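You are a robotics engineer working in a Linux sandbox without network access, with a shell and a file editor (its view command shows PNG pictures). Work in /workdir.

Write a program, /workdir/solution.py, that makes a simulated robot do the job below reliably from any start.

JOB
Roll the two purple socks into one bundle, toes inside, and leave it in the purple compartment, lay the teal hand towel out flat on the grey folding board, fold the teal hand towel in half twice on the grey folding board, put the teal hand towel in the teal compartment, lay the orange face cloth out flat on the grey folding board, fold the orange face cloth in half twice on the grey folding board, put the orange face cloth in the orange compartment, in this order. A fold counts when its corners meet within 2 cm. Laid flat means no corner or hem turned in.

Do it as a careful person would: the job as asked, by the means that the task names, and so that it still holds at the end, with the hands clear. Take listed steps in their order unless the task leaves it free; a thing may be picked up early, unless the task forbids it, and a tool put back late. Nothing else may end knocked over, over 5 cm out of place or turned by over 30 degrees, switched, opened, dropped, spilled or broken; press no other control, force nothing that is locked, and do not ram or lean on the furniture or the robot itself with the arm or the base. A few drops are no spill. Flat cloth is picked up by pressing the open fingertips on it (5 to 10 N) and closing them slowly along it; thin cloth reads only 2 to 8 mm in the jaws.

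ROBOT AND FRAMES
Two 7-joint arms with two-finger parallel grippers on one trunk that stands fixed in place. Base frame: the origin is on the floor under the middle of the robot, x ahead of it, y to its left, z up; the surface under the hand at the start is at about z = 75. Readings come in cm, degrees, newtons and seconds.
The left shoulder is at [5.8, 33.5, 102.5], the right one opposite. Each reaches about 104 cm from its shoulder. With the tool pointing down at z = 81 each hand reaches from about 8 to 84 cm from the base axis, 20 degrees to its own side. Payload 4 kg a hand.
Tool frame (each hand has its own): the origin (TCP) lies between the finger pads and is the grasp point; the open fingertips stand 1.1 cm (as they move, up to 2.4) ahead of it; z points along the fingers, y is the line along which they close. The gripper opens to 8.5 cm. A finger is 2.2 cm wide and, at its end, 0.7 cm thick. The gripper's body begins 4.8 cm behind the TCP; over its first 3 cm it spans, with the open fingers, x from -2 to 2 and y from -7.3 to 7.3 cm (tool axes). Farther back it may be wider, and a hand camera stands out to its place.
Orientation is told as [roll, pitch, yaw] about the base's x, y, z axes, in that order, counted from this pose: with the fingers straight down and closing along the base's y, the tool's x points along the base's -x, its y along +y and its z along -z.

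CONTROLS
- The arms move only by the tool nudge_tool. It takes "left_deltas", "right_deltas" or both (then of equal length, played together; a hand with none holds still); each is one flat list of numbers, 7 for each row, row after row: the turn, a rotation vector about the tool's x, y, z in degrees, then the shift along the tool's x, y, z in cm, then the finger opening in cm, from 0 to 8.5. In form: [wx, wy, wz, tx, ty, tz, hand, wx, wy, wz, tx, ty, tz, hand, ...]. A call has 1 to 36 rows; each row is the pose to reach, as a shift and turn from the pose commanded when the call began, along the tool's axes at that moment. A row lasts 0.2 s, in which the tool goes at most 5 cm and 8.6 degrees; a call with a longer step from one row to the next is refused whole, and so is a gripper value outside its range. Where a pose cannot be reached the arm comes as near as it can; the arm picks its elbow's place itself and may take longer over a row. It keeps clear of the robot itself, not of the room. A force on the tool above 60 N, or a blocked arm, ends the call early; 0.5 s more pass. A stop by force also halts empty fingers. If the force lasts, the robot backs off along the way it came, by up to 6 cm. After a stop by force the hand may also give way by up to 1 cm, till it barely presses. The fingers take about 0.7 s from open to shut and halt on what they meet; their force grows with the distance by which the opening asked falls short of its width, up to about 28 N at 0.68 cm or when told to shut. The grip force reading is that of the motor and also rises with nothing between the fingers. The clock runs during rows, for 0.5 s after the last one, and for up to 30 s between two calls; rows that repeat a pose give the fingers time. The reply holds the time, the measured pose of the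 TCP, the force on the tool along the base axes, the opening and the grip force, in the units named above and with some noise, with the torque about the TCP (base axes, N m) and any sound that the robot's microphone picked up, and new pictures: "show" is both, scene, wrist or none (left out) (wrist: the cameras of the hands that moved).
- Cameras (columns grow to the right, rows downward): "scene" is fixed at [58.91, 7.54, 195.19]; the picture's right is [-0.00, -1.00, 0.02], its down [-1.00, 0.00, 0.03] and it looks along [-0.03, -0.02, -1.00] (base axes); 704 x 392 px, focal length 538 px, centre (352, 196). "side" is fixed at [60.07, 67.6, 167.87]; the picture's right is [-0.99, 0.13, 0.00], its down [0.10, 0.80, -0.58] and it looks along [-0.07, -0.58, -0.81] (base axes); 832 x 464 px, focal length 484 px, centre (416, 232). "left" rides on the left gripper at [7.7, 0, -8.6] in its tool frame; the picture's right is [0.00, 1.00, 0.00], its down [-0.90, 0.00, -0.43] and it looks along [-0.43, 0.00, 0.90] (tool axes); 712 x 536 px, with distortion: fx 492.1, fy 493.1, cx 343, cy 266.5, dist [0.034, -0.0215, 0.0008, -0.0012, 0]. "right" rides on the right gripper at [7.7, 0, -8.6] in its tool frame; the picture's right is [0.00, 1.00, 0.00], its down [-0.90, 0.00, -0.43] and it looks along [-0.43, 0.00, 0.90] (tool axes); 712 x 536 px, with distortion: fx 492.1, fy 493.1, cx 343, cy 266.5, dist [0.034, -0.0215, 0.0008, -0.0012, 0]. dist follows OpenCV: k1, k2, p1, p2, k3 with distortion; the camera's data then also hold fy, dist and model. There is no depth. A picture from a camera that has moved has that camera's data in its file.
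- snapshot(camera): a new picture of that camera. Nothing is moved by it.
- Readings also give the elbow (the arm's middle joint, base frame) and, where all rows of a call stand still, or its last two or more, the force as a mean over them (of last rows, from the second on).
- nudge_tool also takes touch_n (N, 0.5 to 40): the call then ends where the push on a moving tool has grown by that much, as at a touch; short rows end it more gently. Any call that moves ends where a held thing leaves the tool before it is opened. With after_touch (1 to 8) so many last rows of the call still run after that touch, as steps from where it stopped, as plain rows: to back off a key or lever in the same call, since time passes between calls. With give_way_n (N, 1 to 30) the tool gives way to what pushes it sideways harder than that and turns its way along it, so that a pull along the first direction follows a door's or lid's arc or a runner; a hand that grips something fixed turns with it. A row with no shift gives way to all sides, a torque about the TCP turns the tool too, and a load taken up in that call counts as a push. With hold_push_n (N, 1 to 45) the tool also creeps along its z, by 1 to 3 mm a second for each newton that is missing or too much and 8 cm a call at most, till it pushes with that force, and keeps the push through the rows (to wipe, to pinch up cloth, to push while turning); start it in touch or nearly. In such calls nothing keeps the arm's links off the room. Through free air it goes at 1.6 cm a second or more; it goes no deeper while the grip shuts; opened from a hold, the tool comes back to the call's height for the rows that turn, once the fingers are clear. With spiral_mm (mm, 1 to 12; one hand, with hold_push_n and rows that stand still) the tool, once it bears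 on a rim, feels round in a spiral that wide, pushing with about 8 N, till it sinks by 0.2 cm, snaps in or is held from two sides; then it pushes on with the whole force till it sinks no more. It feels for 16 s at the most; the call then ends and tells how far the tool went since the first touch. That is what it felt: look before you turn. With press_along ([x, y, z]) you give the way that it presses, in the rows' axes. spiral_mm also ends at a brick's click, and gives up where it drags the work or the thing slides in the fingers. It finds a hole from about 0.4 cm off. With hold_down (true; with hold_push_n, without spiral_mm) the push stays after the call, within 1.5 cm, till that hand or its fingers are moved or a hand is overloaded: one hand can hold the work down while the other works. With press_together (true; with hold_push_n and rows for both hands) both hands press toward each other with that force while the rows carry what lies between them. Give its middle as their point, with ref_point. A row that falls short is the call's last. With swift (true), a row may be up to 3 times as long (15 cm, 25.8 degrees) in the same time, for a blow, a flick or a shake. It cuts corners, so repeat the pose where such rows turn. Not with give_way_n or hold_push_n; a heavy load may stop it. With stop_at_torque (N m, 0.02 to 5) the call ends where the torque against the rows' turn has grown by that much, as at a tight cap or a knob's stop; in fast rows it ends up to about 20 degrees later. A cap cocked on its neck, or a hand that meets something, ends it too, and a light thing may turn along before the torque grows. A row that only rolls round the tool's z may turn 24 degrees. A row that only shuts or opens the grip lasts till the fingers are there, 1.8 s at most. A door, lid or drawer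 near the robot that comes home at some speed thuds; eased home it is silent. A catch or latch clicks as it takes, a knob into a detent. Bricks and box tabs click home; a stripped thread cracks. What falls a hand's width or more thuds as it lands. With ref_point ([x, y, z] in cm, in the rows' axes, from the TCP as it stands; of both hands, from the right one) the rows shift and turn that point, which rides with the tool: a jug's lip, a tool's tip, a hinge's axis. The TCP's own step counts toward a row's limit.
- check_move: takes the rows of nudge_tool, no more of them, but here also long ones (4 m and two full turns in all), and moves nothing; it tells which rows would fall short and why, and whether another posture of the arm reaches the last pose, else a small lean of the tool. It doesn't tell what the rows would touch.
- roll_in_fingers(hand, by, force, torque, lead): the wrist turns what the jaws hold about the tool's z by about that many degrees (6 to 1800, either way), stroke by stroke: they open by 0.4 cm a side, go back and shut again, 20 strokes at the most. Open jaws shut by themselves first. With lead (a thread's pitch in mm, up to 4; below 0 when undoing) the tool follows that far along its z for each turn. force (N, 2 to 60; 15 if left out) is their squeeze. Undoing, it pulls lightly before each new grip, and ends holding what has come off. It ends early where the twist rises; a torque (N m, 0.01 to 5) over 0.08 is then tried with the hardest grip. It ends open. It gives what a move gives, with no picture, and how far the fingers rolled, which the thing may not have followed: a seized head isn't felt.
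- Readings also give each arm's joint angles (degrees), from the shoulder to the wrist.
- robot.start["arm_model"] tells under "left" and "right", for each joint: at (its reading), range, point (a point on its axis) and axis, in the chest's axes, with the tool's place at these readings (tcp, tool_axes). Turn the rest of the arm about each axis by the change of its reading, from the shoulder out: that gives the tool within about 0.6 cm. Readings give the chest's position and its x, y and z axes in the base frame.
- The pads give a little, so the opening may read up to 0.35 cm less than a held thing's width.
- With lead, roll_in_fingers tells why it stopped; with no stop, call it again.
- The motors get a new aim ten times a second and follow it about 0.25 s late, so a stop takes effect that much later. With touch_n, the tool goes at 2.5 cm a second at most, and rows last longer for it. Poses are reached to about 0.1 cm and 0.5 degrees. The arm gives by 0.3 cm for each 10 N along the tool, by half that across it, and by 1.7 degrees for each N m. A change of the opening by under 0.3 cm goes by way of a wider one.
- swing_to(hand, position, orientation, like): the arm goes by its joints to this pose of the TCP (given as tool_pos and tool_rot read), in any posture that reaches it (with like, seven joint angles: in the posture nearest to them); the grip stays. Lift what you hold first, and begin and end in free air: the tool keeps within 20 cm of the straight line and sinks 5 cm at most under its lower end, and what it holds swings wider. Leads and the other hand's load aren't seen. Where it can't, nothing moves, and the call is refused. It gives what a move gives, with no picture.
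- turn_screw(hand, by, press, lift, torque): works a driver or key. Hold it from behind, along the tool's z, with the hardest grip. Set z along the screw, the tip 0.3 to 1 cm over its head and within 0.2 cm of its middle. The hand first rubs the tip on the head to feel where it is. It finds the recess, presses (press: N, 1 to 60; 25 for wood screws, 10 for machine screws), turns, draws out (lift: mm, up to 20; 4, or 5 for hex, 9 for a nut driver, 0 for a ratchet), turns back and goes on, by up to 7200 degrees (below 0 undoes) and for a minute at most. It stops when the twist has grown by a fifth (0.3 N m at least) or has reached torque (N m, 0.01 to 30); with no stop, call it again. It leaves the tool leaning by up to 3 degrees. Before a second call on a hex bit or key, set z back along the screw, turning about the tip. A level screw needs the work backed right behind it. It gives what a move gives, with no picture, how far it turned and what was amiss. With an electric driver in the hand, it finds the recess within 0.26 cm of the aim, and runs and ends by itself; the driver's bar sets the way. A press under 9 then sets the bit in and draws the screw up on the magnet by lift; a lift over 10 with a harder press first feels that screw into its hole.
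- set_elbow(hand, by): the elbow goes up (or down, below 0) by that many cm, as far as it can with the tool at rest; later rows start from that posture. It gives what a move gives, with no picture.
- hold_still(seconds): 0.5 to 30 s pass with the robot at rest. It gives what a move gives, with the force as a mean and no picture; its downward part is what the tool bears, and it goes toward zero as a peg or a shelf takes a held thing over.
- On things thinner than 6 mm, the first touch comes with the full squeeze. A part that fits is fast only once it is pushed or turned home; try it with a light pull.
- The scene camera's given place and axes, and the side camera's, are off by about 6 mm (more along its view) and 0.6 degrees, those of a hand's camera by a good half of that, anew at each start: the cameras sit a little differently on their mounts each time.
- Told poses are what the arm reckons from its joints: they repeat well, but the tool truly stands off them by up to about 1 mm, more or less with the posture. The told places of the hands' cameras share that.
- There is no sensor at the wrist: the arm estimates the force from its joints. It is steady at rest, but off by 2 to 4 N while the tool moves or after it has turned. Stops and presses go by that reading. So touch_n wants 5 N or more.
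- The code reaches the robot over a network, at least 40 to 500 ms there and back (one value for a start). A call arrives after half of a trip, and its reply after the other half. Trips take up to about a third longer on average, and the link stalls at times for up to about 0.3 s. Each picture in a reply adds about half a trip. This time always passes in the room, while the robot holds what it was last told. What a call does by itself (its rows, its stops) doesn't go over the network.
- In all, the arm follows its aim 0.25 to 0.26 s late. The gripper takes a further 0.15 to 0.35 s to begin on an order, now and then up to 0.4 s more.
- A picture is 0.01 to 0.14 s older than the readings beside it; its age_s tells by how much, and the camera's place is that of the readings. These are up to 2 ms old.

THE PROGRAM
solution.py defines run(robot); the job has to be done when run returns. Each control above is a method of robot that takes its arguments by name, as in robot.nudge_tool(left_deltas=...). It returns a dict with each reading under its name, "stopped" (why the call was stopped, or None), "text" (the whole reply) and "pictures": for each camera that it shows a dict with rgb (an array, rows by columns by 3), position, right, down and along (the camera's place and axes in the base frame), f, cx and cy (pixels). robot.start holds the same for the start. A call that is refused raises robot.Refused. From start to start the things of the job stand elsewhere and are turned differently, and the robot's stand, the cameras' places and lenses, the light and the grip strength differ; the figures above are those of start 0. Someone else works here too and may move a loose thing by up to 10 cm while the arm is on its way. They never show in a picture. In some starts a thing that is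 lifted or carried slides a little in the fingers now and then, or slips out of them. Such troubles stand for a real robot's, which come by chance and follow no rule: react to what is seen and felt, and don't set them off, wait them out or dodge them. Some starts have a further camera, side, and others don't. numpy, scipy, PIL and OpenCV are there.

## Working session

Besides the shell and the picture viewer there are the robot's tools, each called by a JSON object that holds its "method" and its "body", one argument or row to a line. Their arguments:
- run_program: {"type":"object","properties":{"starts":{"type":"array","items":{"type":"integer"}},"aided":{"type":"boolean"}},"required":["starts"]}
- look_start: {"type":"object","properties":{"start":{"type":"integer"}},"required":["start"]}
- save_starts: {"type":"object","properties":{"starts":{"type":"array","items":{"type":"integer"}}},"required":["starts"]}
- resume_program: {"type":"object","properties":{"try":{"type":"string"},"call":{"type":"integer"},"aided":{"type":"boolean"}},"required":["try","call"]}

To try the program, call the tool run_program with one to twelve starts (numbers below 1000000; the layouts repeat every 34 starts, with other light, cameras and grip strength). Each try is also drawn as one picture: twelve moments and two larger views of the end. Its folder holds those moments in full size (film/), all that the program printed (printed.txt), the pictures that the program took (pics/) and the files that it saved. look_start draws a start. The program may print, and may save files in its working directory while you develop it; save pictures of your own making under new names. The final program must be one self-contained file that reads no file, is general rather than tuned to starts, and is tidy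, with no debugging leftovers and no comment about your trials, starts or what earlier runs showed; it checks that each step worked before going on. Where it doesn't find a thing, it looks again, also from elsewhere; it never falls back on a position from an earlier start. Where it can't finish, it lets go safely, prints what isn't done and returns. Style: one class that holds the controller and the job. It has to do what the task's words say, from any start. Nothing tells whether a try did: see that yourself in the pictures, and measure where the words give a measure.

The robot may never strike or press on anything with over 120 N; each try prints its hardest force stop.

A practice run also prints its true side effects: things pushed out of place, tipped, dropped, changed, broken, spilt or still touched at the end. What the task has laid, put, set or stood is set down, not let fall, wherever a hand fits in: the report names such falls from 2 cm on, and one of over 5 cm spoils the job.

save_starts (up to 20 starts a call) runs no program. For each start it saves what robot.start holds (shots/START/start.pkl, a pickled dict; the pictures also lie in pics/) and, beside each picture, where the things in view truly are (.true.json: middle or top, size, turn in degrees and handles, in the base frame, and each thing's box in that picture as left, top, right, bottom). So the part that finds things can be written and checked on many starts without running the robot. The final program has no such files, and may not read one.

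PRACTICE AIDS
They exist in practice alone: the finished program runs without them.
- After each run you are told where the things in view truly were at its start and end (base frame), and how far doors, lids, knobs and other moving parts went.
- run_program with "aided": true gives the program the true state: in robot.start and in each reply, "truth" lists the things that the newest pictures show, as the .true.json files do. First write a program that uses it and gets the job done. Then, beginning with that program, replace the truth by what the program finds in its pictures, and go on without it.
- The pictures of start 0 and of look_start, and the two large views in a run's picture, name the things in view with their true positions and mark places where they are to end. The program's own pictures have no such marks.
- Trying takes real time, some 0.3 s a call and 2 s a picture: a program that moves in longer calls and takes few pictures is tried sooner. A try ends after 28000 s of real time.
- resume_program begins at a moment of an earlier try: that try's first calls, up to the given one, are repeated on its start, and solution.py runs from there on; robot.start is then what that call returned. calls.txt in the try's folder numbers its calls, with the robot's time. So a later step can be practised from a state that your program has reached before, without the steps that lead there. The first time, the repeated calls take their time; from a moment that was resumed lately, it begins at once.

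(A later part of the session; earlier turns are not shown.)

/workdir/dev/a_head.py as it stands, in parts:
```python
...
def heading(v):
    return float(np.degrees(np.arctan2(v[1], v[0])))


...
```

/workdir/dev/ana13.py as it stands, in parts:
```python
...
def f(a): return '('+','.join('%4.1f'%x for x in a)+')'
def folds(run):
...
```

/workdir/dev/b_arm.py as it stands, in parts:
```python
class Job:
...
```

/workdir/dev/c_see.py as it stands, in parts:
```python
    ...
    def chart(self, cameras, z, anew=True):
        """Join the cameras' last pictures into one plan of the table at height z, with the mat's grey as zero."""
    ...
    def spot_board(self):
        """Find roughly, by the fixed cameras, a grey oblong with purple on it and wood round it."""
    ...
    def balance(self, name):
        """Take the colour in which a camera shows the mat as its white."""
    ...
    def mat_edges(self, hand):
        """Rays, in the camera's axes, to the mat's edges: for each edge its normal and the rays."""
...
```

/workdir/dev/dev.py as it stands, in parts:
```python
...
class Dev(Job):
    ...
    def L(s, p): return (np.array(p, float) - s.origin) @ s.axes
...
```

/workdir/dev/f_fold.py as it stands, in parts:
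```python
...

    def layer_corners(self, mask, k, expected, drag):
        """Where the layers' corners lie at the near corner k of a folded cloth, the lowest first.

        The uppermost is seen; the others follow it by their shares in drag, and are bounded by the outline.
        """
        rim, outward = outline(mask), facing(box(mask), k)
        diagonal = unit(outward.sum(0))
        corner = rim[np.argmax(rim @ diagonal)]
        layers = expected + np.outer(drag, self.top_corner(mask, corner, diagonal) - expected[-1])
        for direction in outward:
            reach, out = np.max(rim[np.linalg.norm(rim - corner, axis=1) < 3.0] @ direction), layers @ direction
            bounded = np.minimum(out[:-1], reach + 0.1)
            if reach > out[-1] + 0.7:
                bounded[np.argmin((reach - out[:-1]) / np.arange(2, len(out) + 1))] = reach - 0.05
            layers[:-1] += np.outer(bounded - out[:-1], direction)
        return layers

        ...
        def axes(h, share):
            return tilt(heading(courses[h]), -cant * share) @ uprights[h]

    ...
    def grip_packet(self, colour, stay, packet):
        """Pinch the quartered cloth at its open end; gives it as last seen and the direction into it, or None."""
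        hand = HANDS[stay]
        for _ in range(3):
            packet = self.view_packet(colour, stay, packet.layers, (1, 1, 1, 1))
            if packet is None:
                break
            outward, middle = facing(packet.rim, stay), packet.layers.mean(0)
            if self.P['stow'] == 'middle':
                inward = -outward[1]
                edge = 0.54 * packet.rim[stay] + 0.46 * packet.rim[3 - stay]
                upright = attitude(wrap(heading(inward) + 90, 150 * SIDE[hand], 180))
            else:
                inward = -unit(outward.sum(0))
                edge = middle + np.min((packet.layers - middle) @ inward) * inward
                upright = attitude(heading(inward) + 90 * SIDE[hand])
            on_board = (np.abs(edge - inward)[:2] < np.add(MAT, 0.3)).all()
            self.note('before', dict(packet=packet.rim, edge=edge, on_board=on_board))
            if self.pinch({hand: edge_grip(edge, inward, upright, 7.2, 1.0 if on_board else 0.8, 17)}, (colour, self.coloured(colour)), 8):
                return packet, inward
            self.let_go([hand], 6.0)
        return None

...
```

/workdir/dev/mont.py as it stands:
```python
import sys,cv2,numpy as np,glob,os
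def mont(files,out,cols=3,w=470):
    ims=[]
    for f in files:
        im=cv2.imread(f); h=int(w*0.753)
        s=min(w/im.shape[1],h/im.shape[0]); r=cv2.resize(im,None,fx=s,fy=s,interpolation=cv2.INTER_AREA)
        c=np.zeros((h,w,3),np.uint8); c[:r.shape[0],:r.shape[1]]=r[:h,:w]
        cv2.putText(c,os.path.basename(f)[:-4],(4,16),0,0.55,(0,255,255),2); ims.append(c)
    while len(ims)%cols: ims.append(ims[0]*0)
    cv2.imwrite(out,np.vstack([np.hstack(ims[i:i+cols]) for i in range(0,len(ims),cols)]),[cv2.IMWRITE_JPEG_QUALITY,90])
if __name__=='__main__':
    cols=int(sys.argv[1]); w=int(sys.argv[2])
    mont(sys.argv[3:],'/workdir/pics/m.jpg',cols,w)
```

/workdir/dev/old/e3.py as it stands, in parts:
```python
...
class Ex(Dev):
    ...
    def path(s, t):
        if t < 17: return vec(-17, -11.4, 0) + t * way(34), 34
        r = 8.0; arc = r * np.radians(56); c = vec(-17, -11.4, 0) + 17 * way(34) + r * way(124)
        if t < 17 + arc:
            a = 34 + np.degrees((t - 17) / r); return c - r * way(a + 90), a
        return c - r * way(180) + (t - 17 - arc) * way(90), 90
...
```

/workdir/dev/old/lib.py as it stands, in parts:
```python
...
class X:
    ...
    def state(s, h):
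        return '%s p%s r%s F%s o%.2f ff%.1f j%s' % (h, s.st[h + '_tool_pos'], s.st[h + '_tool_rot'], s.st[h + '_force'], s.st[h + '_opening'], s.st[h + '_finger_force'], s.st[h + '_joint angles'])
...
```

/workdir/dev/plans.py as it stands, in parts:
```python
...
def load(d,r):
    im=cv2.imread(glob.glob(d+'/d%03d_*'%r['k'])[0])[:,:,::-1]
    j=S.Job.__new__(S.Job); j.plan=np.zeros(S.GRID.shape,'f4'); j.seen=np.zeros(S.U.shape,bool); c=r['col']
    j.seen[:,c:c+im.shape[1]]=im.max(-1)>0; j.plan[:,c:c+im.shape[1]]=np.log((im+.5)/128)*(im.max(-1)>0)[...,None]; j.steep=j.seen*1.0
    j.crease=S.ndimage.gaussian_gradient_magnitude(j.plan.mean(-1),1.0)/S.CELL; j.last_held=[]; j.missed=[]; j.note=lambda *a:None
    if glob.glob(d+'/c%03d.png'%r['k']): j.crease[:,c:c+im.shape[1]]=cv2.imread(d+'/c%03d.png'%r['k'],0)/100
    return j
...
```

```bash
cd /workdir/dev; cat > ana32.py <<'E'
from ana13 import *
def gap(c): return np.linalg.norm(c[:,None,:2]-c[None,:,:2],axis=-1).max()
def rel(c): return (c[1:]-c[0])[:,:2].ravel()
out=[]
for d,name,E in folds(sys.argv[1]):
    P=[r for r in E if r['tag']=='packet']; S=[r for r in E if r['tag']=='stowed']; g=lambda t:[r for r in E if r['tag']==t and r['stage']=='stow'][-1]
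    T=lambda r:r['c'][[1,2,3,0]]
    if not S or name[2]!='t' or E[-1]['P']['stow']!='middle': continue
    a,b=np.array(P[-1]['rim']),np.array(S[0]['rim']); ex=np.array(g('put')['expected']); dd=rel(T(S[0]))-rel(T(P[-1])); L=lambda r:(np.linalg.norm(r[0]-r[1]),np.linalg.norm(r[2]-r[3]))
    sh=ex[1]-a[1]; mv=(T(S[0])-T(P[-1])-sh)[:,1]
    out.append((dd[[1,3,5]].mean(),'%s dv%s o%.2f>%.2f len%s dlen%s absv%s rimv%s edge%s %s z%s tipz %.1f k%d'%(name,f(dd[[1,3,5]]),g('pinched')['opening']['right'],g('put')['opening']['right'],f(L(a)),f(np.subtract(L(b),L(a))),f(mv),f((b-ex)[:,1]),f(g('before')['edge'][:2]),'on' if g('before')['on_board'] else 'OFF',f(T(S[0])[:,2]+.7),g('pinched')['tips']['right'][2],S[0]['k'])))
for _,s in sorted(out): print(s)
E
python3 ana32.py 040; head -12 ../runs/040_start129/log.txt | cut -c1-200; ls ../runs/040_start129/pics | head -20
```

```text
22t008 dv(-1.4,-2.2,-2.4) o1.58>1.51 len(18.5,18.1) dlen( 1.6, 1.1) absv( 2.0, 0.6,-0.2,-0.4) rimv( 1.1,-0.5,-1.1,-0.1) edge(-12.9,-19.4) on z( 0.4, 0.9, 0.8, 2.3) tipz 1.3 k28
36t009 dv(-1.3,-1.5,-1.5) o1.45>1.39 len(20.1,19.6) dlen( 1.5,-1.2) absv( 0.6,-0.7,-0.9,-0.9) rimv( 0.6,-0.9, 1.1,-0.1) edge(-12.8,-19.7) on z( 0.4, 1.0, 1.6, 2.4) tipz 1.0 k27
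33t012 dv(-1.3,-0.9,-1.3) o1.23>1.23 len(21.2,18.7) dlen( 0.2, 0.9) absv( 0.6,-0.7,-0.3,-0.7) rimv( 0.1,-0.1,-0.9, 0.0) edge(-8.9,-19.7) on z( 0.4, 0.8, 1.5, 2.4) tipz 1.4 k30
24t075 dv(-1.1,-1.1,-1.1) o1.36>1.36 len(18.1,18.9) dlen( 1.0, 0.9) absv( 1.0,-0.1,-0.1,-0.1) rimv( 1.3, 0.3, 0.1, 1.1) edge(-9.5,-18.7) on z( 0.4, 1.2, 1.8, 2.3) tipz 1.1 k94
28t009 dv(-0.8,-0.6,-0.5) o1.48>1.44 len(18.2,19.5) dlen( 0.4,-0.8) absv( 0.4,-0.4,-0.2,-0.1) rimv( 1.3, 0.9, 1.5, 0.7) edge(-10.8,-19.6) on z( 0.5, 1.1, 1.7, 2.6) tipz 0.9 k28
36t074 dv(-0.9,-0.3,-0.4) o1.65>1.48 len(19.6,18.3) dlen( 0.1, 1.7) absv( 0.3,-0.6,-0.0,-0.1) rimv( 0.8, 0.6,-1.1, 0.5) edge(-12.3,-19.7) on z( 0.7, 1.0, 1.9, 2.6) tipz 0.8 k91
27t008 dv(-0.5,-0.5,-0.4) o1.40>1.36 len(19.3,19.1) dlen(-0.5,-0.3) absv( 0.3,-0.2,-0.2,-0.1) rimv( 0.5, 1.0, 1.5, 1.2) edge(-11.0,-19.3) on z( 0.4, 0.9, 1.3, 2.5) tipz 1.2 k26
24t039 dv(-0.5,-0.5,-0.1) o1.48>1.44 len(19.4,17.9) dlen( 1.2, 2.2) absv(-0.2,-0.7,-0.7,-0.3) rimv( 0.4,-0.8,-1.6, 0.6) edge(-14.7,-19.1) on z( 0.4, 0.9, 1.2, 2.4) tipz 1.3 k57
28t064 dv(-0.2,-0.1,-0.8) o1.56>1.44 len(21.0,17.8) dlen(-1.3, 1.0) absv(-0.2,-0.4,-0.3,-1.0) rimv( 0.0, 1.3, 0.1, 1.1) edge(-9.2,-19.1) on z( 0.4, 0.7, 1.5, 2.3) tipz 1.1 k86
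27t068 dv(-0.9,-0.4, 0.2) o1.40>1.36 len(19.8,19.9) dlen(-0.2,-1.0) absv(-0.1,-1.0,-0.5, 0.1) rimv( 0.5, 0.7, 1.5, 0.4) edge(-9.4,-19.9) on z( 0.4, 1.1, 1.6, 2.3) tipz 1.3 k88
30t041 dv(-0.1,-0.3,-0.1) o1.55>1.48 len(19.1,18.9) dlen( 1.2, 1.0) absv( 0.3, 0.2, 0.0, 0.3) rimv( 1.3, 0.1, 0.1, 1.0) edge(-10.6,-19.0) on z( 0.4, 0.9, 1.4, 2.7) tipz 1.4 k61
22t073 dv( 0.2, 0.3,-0.1) o1.44>1.40 len(21.5,19.3) dlen(-1.7,-0.4) absv(-0.7,-0.5,-0.4,-0.8) rimv(-0.2, 1.6,-0.2,-0.6) edge(-12.9,-20.7) on z( 0.4, 0.8, 1.2, 2.1) tipz 1.1 k92
25t045 dv(-0.1, 0.3, 0.3) o1.61>1.43 len(19.9,18.4) dlen(-0.5, 1.8) absv(-0.3,-0.4,-0.0,-0.0) rimv( 0.4, 1.0,-0.4, 1.3) edge(-9.6,-20.6) on z( 0.6, 1.0, 1.6, 2.3) tipz 0.9 k62
[ 16.2   19 #1]  . swing hand,position,orientation,like 0 l [ 48.2  38.7 102.2] F [ 1  2 -1] o8.53 j -50,32,-69,88,30,80,158
[ 20.9   27 #2]  . nudge swift 9 l [-13.   15.9   6.8] F [3 7 2] o0.00 j 22,36,3,99,-2,43,72 9 r [-11.  -36.3  27. ] F [ 1 -2 -1] o8.53 j -21,26,-3,80,-22,81,113
[ 22.3   29 #3]  . nudge  3 l [-12.9  15.9   4.9] F [2 7 2] o0.00 j 22,38,3,100,-2,41,72
[ 25.2   35 #4]  . nudge touch_n 20 l [-12.9  15.9   2.6] F [0 0 1] o0.00 j 22,40,2,101,-2,37,72
[ 25.2   35 #4]    ! stopped in row 10 (left hand): the force on the tool changed by as much as was asked; the commanded pose now lies on the row's line, as far along as the tool got
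[ 26.8   38 #5]  . nudge hold_push_n 4 l [-12.8  15.9   2.6] F [-1  1  5] o0.00 j 21,40,2,101,-2,37,72
[ 29.1   44 #6]  . nudge swift,show 7 l [-2.  19.3 27.7] F [ 1  2 -1] o8.53 j -3,35,-5,64,-22,81,92 7 r [ -2.  -19.2  27.9] F [-1 -3 -1] o8.53 j -2,35,-6,64,-21,79,90
[ 32.3   51 #7]  . nudge swift,show 9 l [-1.  17.  19.1] F [1 3 1] o8.53 j 43,53,70,65,-49,89,15 9 r [ -1.  -17.   19.1] F [ 0 -2  0] o8.53 j 44,54,69,63,-49,90,12
[ 32.3   51 #7] UNWIND left
[ 34.5   54 #8]  . nudge  5 l [-17.   18.1  27. ] F [2 2 1] o8.53 j 69,35,85,91,-35,86,17
[ 40.7   62 #9]  . swing hand,position,orientation,like 0 l [-17.  18.  27.] F [1 3 1] o8.53 j -2,19,-30,88,10,75,-29
[ 40.7   62 #9] UNWIND right
000_left.json
000_left.png
000_right.json
000_right.png
000_scene.json
000_scene.png
000_side.json
000_side.png
008_left.json
008_left.png
008_right.json
008_right.png
010_left.json
010_left.png
010_right.json
010_right.png
018_left.json
018_left.png
018_right.json
018_right.png
```

```bash
cd /workdir/dev; python3 mont.py 3 520 ../runs/040_start129/pics/000_scene.png ../runs/040_start129/pics/000_side.png ../runs/040_start129/pics/008_left.png ../runs/040_start129/pics/008_right.png ../runs/040_start129/pics/018_left.png ../runs/040_start129/pics/018_right.png; ls pics/m.jpg ../pics/m.jpg 2>/dev/null; grep -h SURVEY ../runs/040*/log.txt | cut -c18-40,130-; ls ../runs/040_start129/pics | tr '\n' ' '
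```

```text
../pics/m.jpg
SURVEY score 1.04 fit [32, -0.18, -0.19, 0.44] rms 0.012 471
SURVEY score 0.91 fit [ 0.09, -0.02, 0.21] rms 0.011 486
SURVEY score 0.96 fit [1, -0.28, 0.08, -0.29] rms 0.011 478
SURVEY score 1.13 fit [ 0.13, 0.21, 0.35] rms 0.011 469
SURVEY score 0.99 fit [, 0.34, 0.22, 0.37] rms 0.011 485
SURVEY score 1.11 fit [, 0.12, -0.12, 0.08] rms 0.015 474
SURVEY score 1.06 fit [ 0.32, 0.03, -0.22] rms 0.010 478
SURVEY score 1.01 fit [.14, 0.18, -0.15] rms 0.012 463
SURVEY score 1.17 fit [, 0.06, 0.21, 0.43] rms 0.015 470
SURVEY score 0.92 fit [, -0.04, 0.44, 0.13] rms 0.014 486
SURVEY score 1.10 fit [.08, 0.18, 0.02] rms 0.012 472
000_left.json 000_left.png 000_right.json 000_right.png 000_scene.json 000_scene.png 000_side.json 000_side.png 008_left.json 008_left.png 008_right.json 008_right.png 010_left.json 010_left.png 010_right.json 010_right.png 018_left.json 018_left.png 018_right.json 018_right.png 019_left.json 019_left.png 019_right.json 019_right.png 
```

View /workdir/pics/m.jpg

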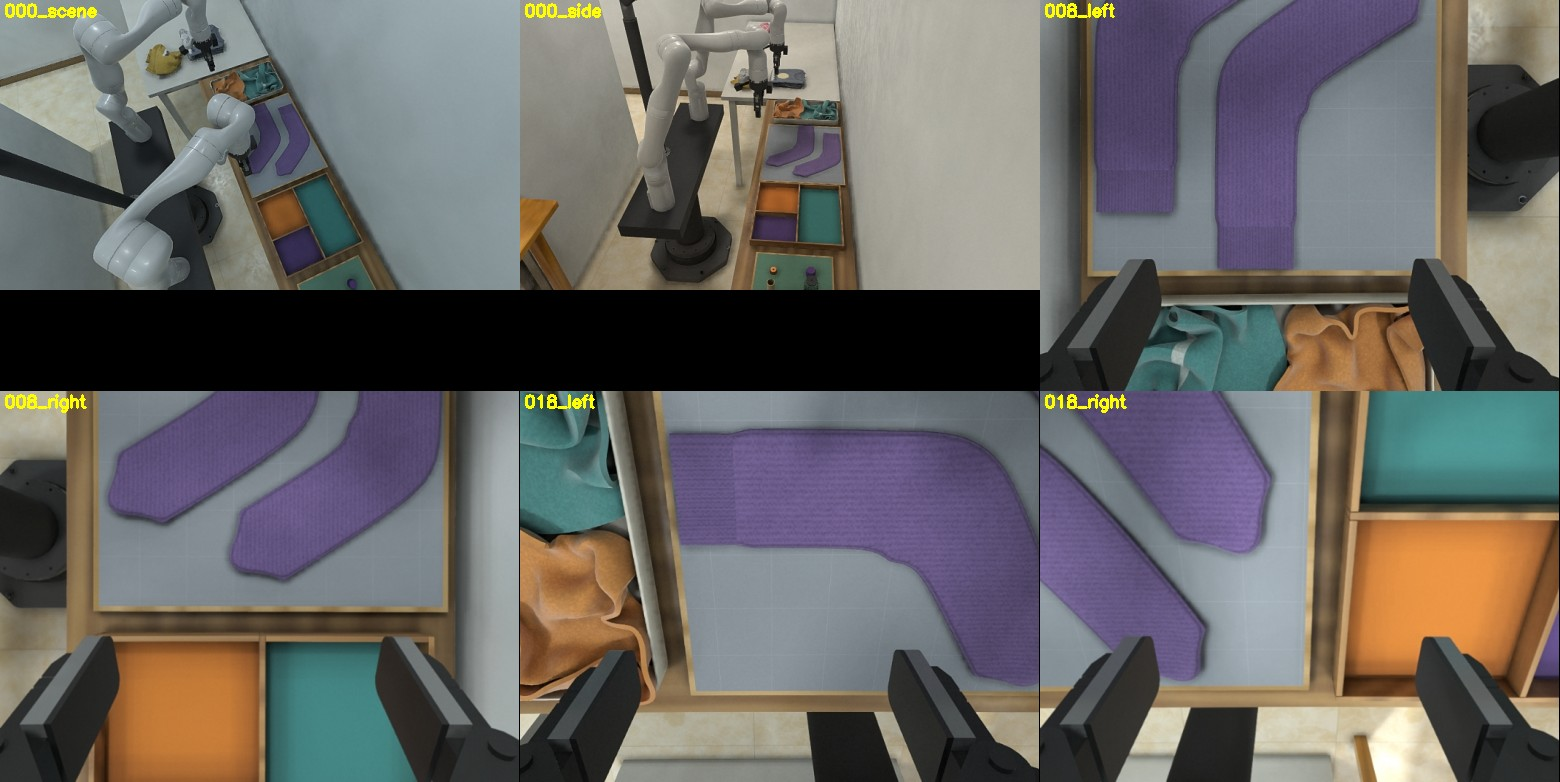

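```bash
cd /workdir/dev; cat > t_cal.py <<'E'
import sys,json,os; sys.path.insert(0,'/workdir'); os.makedirs('/tmp/t',exist_ok=True); os.chdir('/tmp/t')
import numpy as np, cv2, solution as S
d=sys.argv[1]
def pic(n):
    j=json.load(open(f'{d}/pics/{n}.json')); j['rgb']=cv2.imread(f'{d}/pics/{n}.png')[:,:,::-1]; return j
class R: start=dict(pictures={k:pic('000_'+k) for k in('scene','side') if os.path.exists(f'{d}/pics/000_{k}.png')})
s=S.Job(R); print(s.spot_board(),s.origin,S.heading(s.axes[:,0]),s.spot_score); s.origin[2]=76.2
for n in sys.argv[2:]:
    s.state['pictures']={h:pic(n+'_'+h) for h in S.HANDS}
    for h in S.HANDS:
        if n==sys.argv[2]: s.balance(h); print(h,s.white.get(h))
        print(n,h,[(e[3],len(e[4])) for e in s.mat_edges(h)])
    if n==sys.argv[2]: s.chart(S.HANDS,0); cv2.imwrite('/workdir/pics/m.jpg',(np.clip(np.exp(s.plan)*128,1,255)*s.seen[...,None]).astype('u1')[:,300:980,::-1])
E
python3 t_cal.py /workdir/runs/040_start129 008 010 018 019; grep -h -B3 UNWIND ../runs/040_start128/log.txt | grep -v TRUE | cut -c1-190 | tail -50
```

```text
True [63.  1. 76.] 0.0 0.9576164484024048
left [4.8422384 4.9161863 4.9598007]
008 left [(2, 46)]
right [4.852976  4.926468  4.9688454]
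008 right [(0, 34), (2, 46)]
010 left [(2, 23)]
010 right [(2, 21)]
018 left [(2, 22)]
018 right [(2, 21)]
019 left [(1, 10), (2, 22)]
019 right [(2, 17)]
[242.4  834 #79]  . swing hand,position,orientation,like 0 l [-17.4  18.   27. ] F [-1  1 -1] o8.50 j -20,18,-32,96,-16,64,86
[242.4  834 #79] UNWIND right
--
[263.5  873 #87] NOTE before
[266.9  878 #88]  . nudge swift,show 9 r [-10.6 -16.7   9. ] F [0 0 0] o8.11 j 41,41,44,97,-41,57,16
[266.9  878 #88] UNWIND right
--
[306.8 1017 #99] FETCH
[309.6 1021 #100]  . nudge swift,show 7 l [-0.  44.3 28.9] F [0 2 0] o8.50 j -29,48,-24,39,-6,100,101 7 r [-11.4 -36.3  27. ] F [-1  0 -1] o8.50 j -57,48,-78,77,22,83,75
[309.6 1021 #100] UNWIND right
--
[428.1 1448 #139] F1ERR [-1.  -1.2] [ 0.8 -0.3] true [-17.4  21.8 -18.4  20.6 -15.6 -17.7 -14.8 -18. ]
[430.6 1451 #140]  . nudge swift 5 r [-11.4 -36.3  27. ] F [ 2  0 -2] o8.50 j -42,31,-34,78,-7,80,102
[433.4 1456 #141]  . nudge swift,show 9 l [-15.   20.5   9.6] F [ 1 -1 -1] o5.11 j 38,34,38,106,-36,51,15
[433.4 1456 #141] UNWIND left
--
[460.8 1536 #150]    ! left hand out of reach, approached as far as the arm can: row 2 (row 2: joint 4 at its end (1 is at the shoulder); short by 1.2 cm and 0.0 degrees)
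[462.5 1539 #151]  . nudge swift,show 11 l [-12.8 -17.8   7.7] F [ 1 -1  0] o5.19 j 51,80,-9,1,15,105,-54 11 r [-11.4 -36.3  27. ] F [ 0 -2 -1] o8.50 j -42,31,-34,78,-7,80,102
[462.5 1539 #151]    ! left hand out of reach, approached as far as the arm can: row 1 (row 1: joint 4 at its end (1 is at the shoulder); short by 3.3 cm and 0.0 degrees)
[462.5 1539 #151] UNWIND left
[464.4 1541 #152]  . nudge  11 l [-12.8 -17.6   9.3] F [-1  0  1] o8.46 j 51,78,-9,1,15,106,-54
[464.4 1541 #152]    ! left hand out of reach, approached as far as the arm can: row 1 (row 1: joint 4 at its end (1 is at the shoulder); short by 2.5 cm and 0.0 degrees)
[472.4 1552 #153]  . swing hand,position,orientation,like 0 l [-17.4  18.   27. ] F [ 1  0 -2] o8.46 j -21,18,-33,96,-16,64,86
[472.4 1552 #153] UNWIND right
--
[830.2 2832 #266]    ! left hand out of reach, approached as far as the arm can: row 2 (row 2: joint 4 at its end (1 is at the shoulder); short by 1.2 cm and 0.0 degrees)
[833.3 2837 #267]  . nudge swift,show 11 l [-12.6 -17.9   8.9] F [-1 -3 -1] o5.19 j 52,78,41,1,-34,106,-49 11 r [-11.5 -36.3  26.9] F [ 2 -3 -1] o8.50 j -46,33,-43,78,-3,79,98
[833.3 2837 #267]    ! left hand out of reach, approached as far as the arm can: row 1 (row 1: joint 4 at its end (1 is at the shoulder); short by 2.3 cm and 0.0 degrees)
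[833.3 2837 #267] UNWIND left
[835.5 2839 #268]  . nudge  11 l [-12.8 -17.7  11.2] F [-1 -1 -1] o8.50 j 53,76,46,2,-39,108,-48
[835.5 2839 #268]    ! left hand out of reach, approached as far as the arm can: row 1 (row 1: joint 4 at its end (1 is at the shoulder); short by 1.3 cm and 0.0 degrees)
[844.9 2850 #269]  . swing hand,position,orientation,like 0 l [-17.4  18.   27. ] F [-1 -1 -1] o8.50 j -20,18,-31,96,-17,64,86
[844.9 2850 #269] UNWIND right
--
[872.5 2907 #280] NOTE before
[876.0 2912 #281]  . nudge swift,show 9 r [ -9.4 -16.    9. ] F [ 4 -4 -2] o8.07 j 36,41,36,93,-35,57,15
[876.0 2912 #281] UNWIND right
--
[914.3 3040 #292] FETCH
[917.0 3044 #293]  . nudge swift,show 7 l [ 0.  44.2 29. ] F [1 0 1] o8.50 j -29,48,-23,39,-7,100,101 7 r [-11.5 -36.3  26.8] F [ 2 -1 -1] o8.50 j -57,48,-77,78,21,82,76
[917.0 3044 #293] UNWIND right
--
[1111.9 3730 #361]    ! left hand out of reach, approached as far as the arm can: row 1 (row 1: joint 4 at its end (1 is at the shoulder); short by 0.7 cm and 0.0 degrees)
[1114.9 3735 #362]  . nudge swift,show 11 l [-11.6 -17.8   8.8] F [1 0 1] o5.15 j 52,78,41,1,-32,105,-49 11 r [-11.4 -36.4  26.9] F [ 2  0 -1] o8.50 j -45,32,-40,78,-4,79,99
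[1114.9 3735 #362]    ! left hand out of reach, approached as far as the arm can: row 1 (row 1: joint 4 at its end (1 is at the shoulder); short by 2.2 cm and 0.0 degrees)
[1114.9 3735 #362] UNWIND left
[1117.3 3738 #363]  . nudge  11 l [-11.6 -17.5  11.2] F [1 1 3] o8.50 j 52,76,44,1,-35,107,-49
[1117.3 3738 #363]    ! left hand out of reach, approached as far as the arm can: row 1 (row 1: joint 4 at its end (1 is at the shoulder); short by 1.3 cm and 0.0 degrees)
[1125.0 3745 #364]  . swing hand,position,orientation,like 0 l [-17.4  18.   27. ] F [0 2 0] o8.50 j -19,18,-31,96,-17,64,86
[1125.0 3745 #364] UNWIND right
```

```bash
cd /workdir/dev; python3 ana13.py 040 | cut -c1-170 | tail -75 | awk 'NR%2==0 || NR>66' | tail -42; cat > ana33.py <<'E'
from ana13 import *
rows=[]
for d,name,E in folds(sys.argv[1]):
    P=[r for r in E if r['tag']=='packet' and r['stage']=='f2']; F=[r for r in E if r['tag']=='first']
    if not P: continue
    T=lambda r:r['c'][[1,2,3,0]]; rel=lambda c:(c[1:]-c[0])[:,:2].ravel(); put=[r for r in E if r['tag']=='put' and r['stage']=='f2'][-1]
    e=rel(np.array(P[-1]['est']))-rel(T(P[-1])) if P[-1]['est'] else np.zeros(6)
    rows.append(np.r_[name[2]=='t',rel(T(P[0])),put['opening']['left'],e,F[0]['c'][1,0]-E[0]['c'][1,0],len(F)-1,len(P)-1])
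R=np.array(rows); np.set_printoptions(precision=2,suppress=True,linewidth=200)
for t in (0,1):
    m=R[R[:,0]==t][:,1:]; print(t,len(m)); print(np.median(m,0)); print(m.std(0))
E
python3 ana33.py 040; grep -h -E "FLAT|FETCH|pair|SHAKE" ../runs/040*/log.txt | grep -v TRUE | awk '{for(i=1;i<=NF;i++) if($i~/^(FLAT|FETCH|pair|SHAKE)$/) printf "%s", substr($i,1,2)=="FL"?"| ":($i=="FETCH"?"F":($i=="pair"?"p":"S"))}'
```

```text
22t008 r o0.43 0.43 | ( 0.3,-0.4) e( 0.7,-0.7) | ( 0.3,-0.3) e( 0.7,-0.5)
22t046 r o0.43 0.43 | ( 0.3,-0.4) e( 0.5,-0.6) | ( 0.3,-0.5) e( 0.5,-0.8)
22t073 r o0.43 0.43 | (-0.3,-0.6) e(-0.3,-0.4) | ( 0.1,-1.1) e( 0.1,-1.1)
24t008 r o0.28 0.28 | (-0.6,-0.6) e(-0.5,-0.9) | ( 0.3,-0.9) e( 0.6,-1.2)
24t039 r o0.40 0.40 | (-0.1,-0.9) e(-0.2,-0.9)
24t075 r o0.44 0.44 | ( 1.1,-0.1) e( 1.3,-0.6) | ( 0.7, 0.1) e( 1.0,-0.5)
25t012 r o0.44 0.44 | ( 0.2,-0.3) e( 0.7,-0.6)
25t045 r o0.40 0.40 | ( 0.5,-0.8) e( 0.8,-0.7)
26o009 l o0.29 0.29 | (-0.6,-0.8) e(-0.8,-0.5)
26o038 l o0.29 0.29 | (-1.8,-2.1) e(-1.6,-2.0) | (-0.6,-1.0) e(-0.7,-1.0) | (-0.7,-1.1) e(-0.8,-1.1)
26o066 l o0.24 0.24 | (-1.9,-1.4) e(-1.6,-1.2) | (-1.1,-1.1) e(-0.9,-0.8) | (-1.1,-1.4) e(-1.0,-1.2)
27t008 l o0.40 0.40 | (-0.9,-1.3) e(-0.4,-1.0)
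27t034 l o0.28 0.28 | ( 0.0,-1.0) e(-0.2,-1.2) | ( 0.0,-1.0) e(-0.3,-1.3)
27t068 l o0.19 0.19 | ( 0.5,-0.9) e( 0.6,-0.9) | (-0.1,-1.0) e(-0.3,-1.0)
27t095 no first []
28t009 r o0.39 0.39 | ( 0.2,-0.5) e( 0.1,-0.8) | ( 0.2,-0.5) e( 0.1,-0.8)
28t035 r o0.31 0.27 | ( 0.8,-0.3) e( 0.9,-0.2)
28t064 r o0.43 0.43 | (-0.1,-0.3) e(-0.3,-0.5) | (-0.1,-0.3) e(-0.4,-0.4) | ( 0.9,-0.4) e( 1.4,-0.5) | (-0.0,-0.3) e( 0.1,-0.6)
28t095 r o0.39 0.39 | ( 0.1,-0.4) e( 0.1,-0.8) | ( 0.1,-0.3) e( 0.2,-0.6)
30t010 r o0.33 0.33 | ( 0.8,-0.8) e( 0.9,-1.1)
30t041 r o0.33 0.33 | ( 0.7,-0.6) e( 0.9,-0.5) | ( 0.8,-0.3) e( 0.9,-0.1) | ( 0.4,-0.4) e( 0.7,-0.3)
30t070 r o0.33 0.33 | (-0.1,-0.3) e( 0.0,-0.7) | (-0.1,-0.3) e( 0.3,-0.6)
31o009 r o0.36 0.36 | (-0.7,-0.4) e( 0.1,-1.0) | (-0.6,-0.4) e( 0.0,-0.9) | (-0.6,-0.4) e(-0.0,-0.9)
31o038 r o0.31 0.31 | ( 0.8,-0.7) e( 1.0,-1.2) | ( 0.9,-0.6) e( 0.8,-1.1)
31o066 r o0.31 0.31 | ( 0.3,-0.8) e( 0.0,-1.0) | ( 0.4,-0.3) e( 0.4,-0.4)
32o009 r o0.28 0.28 | (-0.3,-0.6) e(-0.3,-0.7) | ( 0.6,-1.1) e( 0.5,-0.8)
32o030 r o0.36 0.36 | (-0.3,-0.6) e(-0.4,-1.2) | ( 0.7,-0.7) e( 0.3,-1.2)
32o056 r o0.36 0.36 | (-0.5,-0.4) e(-0.5,-1.2) | ( 0.5,-0.5) e( 0.5,-1.2)
33t012 r o0.28 0.28 | (-0.0,-0.3) e(-0.2,-0.3) | ( 0.2,-0.4) e( 0.0,-0.6)
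33t040 r o0.49 0.49 | ( 0.5,-0.6) e( 0.7,-0.3)
36t009 l o0.29 0.29 | ( 0.7,-0.4) e( 0.4,-0.8) | (-1.0,-1.0) e(-0.8,-1.1)
36t037 l o0.29 0.29 | (-0.4,-0.7) e(-0.4,-1.7) | (-0.0,-0.1) e(-0.4,-1.1) | ( 0.2,-0.1) e( 0.2,-1.1) | ( 0.2,-0.1) e(-0.1,-1.1) | ( 0.3,-0.2) e(-0.1,-1.2)
36t074 l o0.32 0.32 | (-0.5,-1.1) e(-0.3,-1.0)
36t074 r o0.32 0.32 | ( 0.3,-0.5) e( 0.7,-0.6)
0 0 9 [-1.79 -1.31] [0.56 0.53]
0 1 9 [-0.27 -0.57] [0.64 0.22]
1 0 23 [-0.81 -1.1 ] [0.97 0.37]
1 1 23 [ 0.3 -0.5] [0.44 0.26]
0 0 9 [-0.7  -0.91] [0.27 0.31]
0 1 9 [ 0.5  -0.59] [0.37 0.32]
1 0 23 [-0.5  -1.01] [0.59 0.48]
1 1 23 [ 0.3  -0.41] [0.28 0.28]
0 9
[ 0.2  -0.4   0.   -1.3   0.6   0.2   0.72  0.17 -0.41  0.22 -0.28 -0.   -0.33  0.    1.    0.  ]
[0.42 0.42 0.52 0.4  0.82 0.45 0.06 0.98 0.6  1.29 0.36 0.24 0.43 0.43 0.63 0.68]
1 23
[ 0.1  -0.4   0.11 -1.    0.2   0.2   0.72  0.41 -0.11 -0.24 -0.29 -0.13 -0.29 -0.1   1.    1.  ]
[0.53 0.37 0.5  0.61 0.84 0.65 0.18 0.49 0.51 0.71 0.49 0.28 0.3  0.35 0.97 0.85]
Fpp| FpppppppSpppppp| Fppp| Fpp| Fppppp| FpppppSppppp| Fpppppp| Fppppppppp| Fppppppppp| Fppp| FpppppSpp| Fpppp| FppppFpp| Fppp| Fpppppppppp| Fpp| Fppp| Fpp| Fppppppp| Fpppp| Fpppp| Fppppppp| Fpppp| Fppp| Fpppp| Fppppp| FppppppSpFppp| Sppppp| Fppp| FppppppppSpFpppppp| Fpppp| Fppppppp| Fppp| Fppppp| FSSSSppppppp| 
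```

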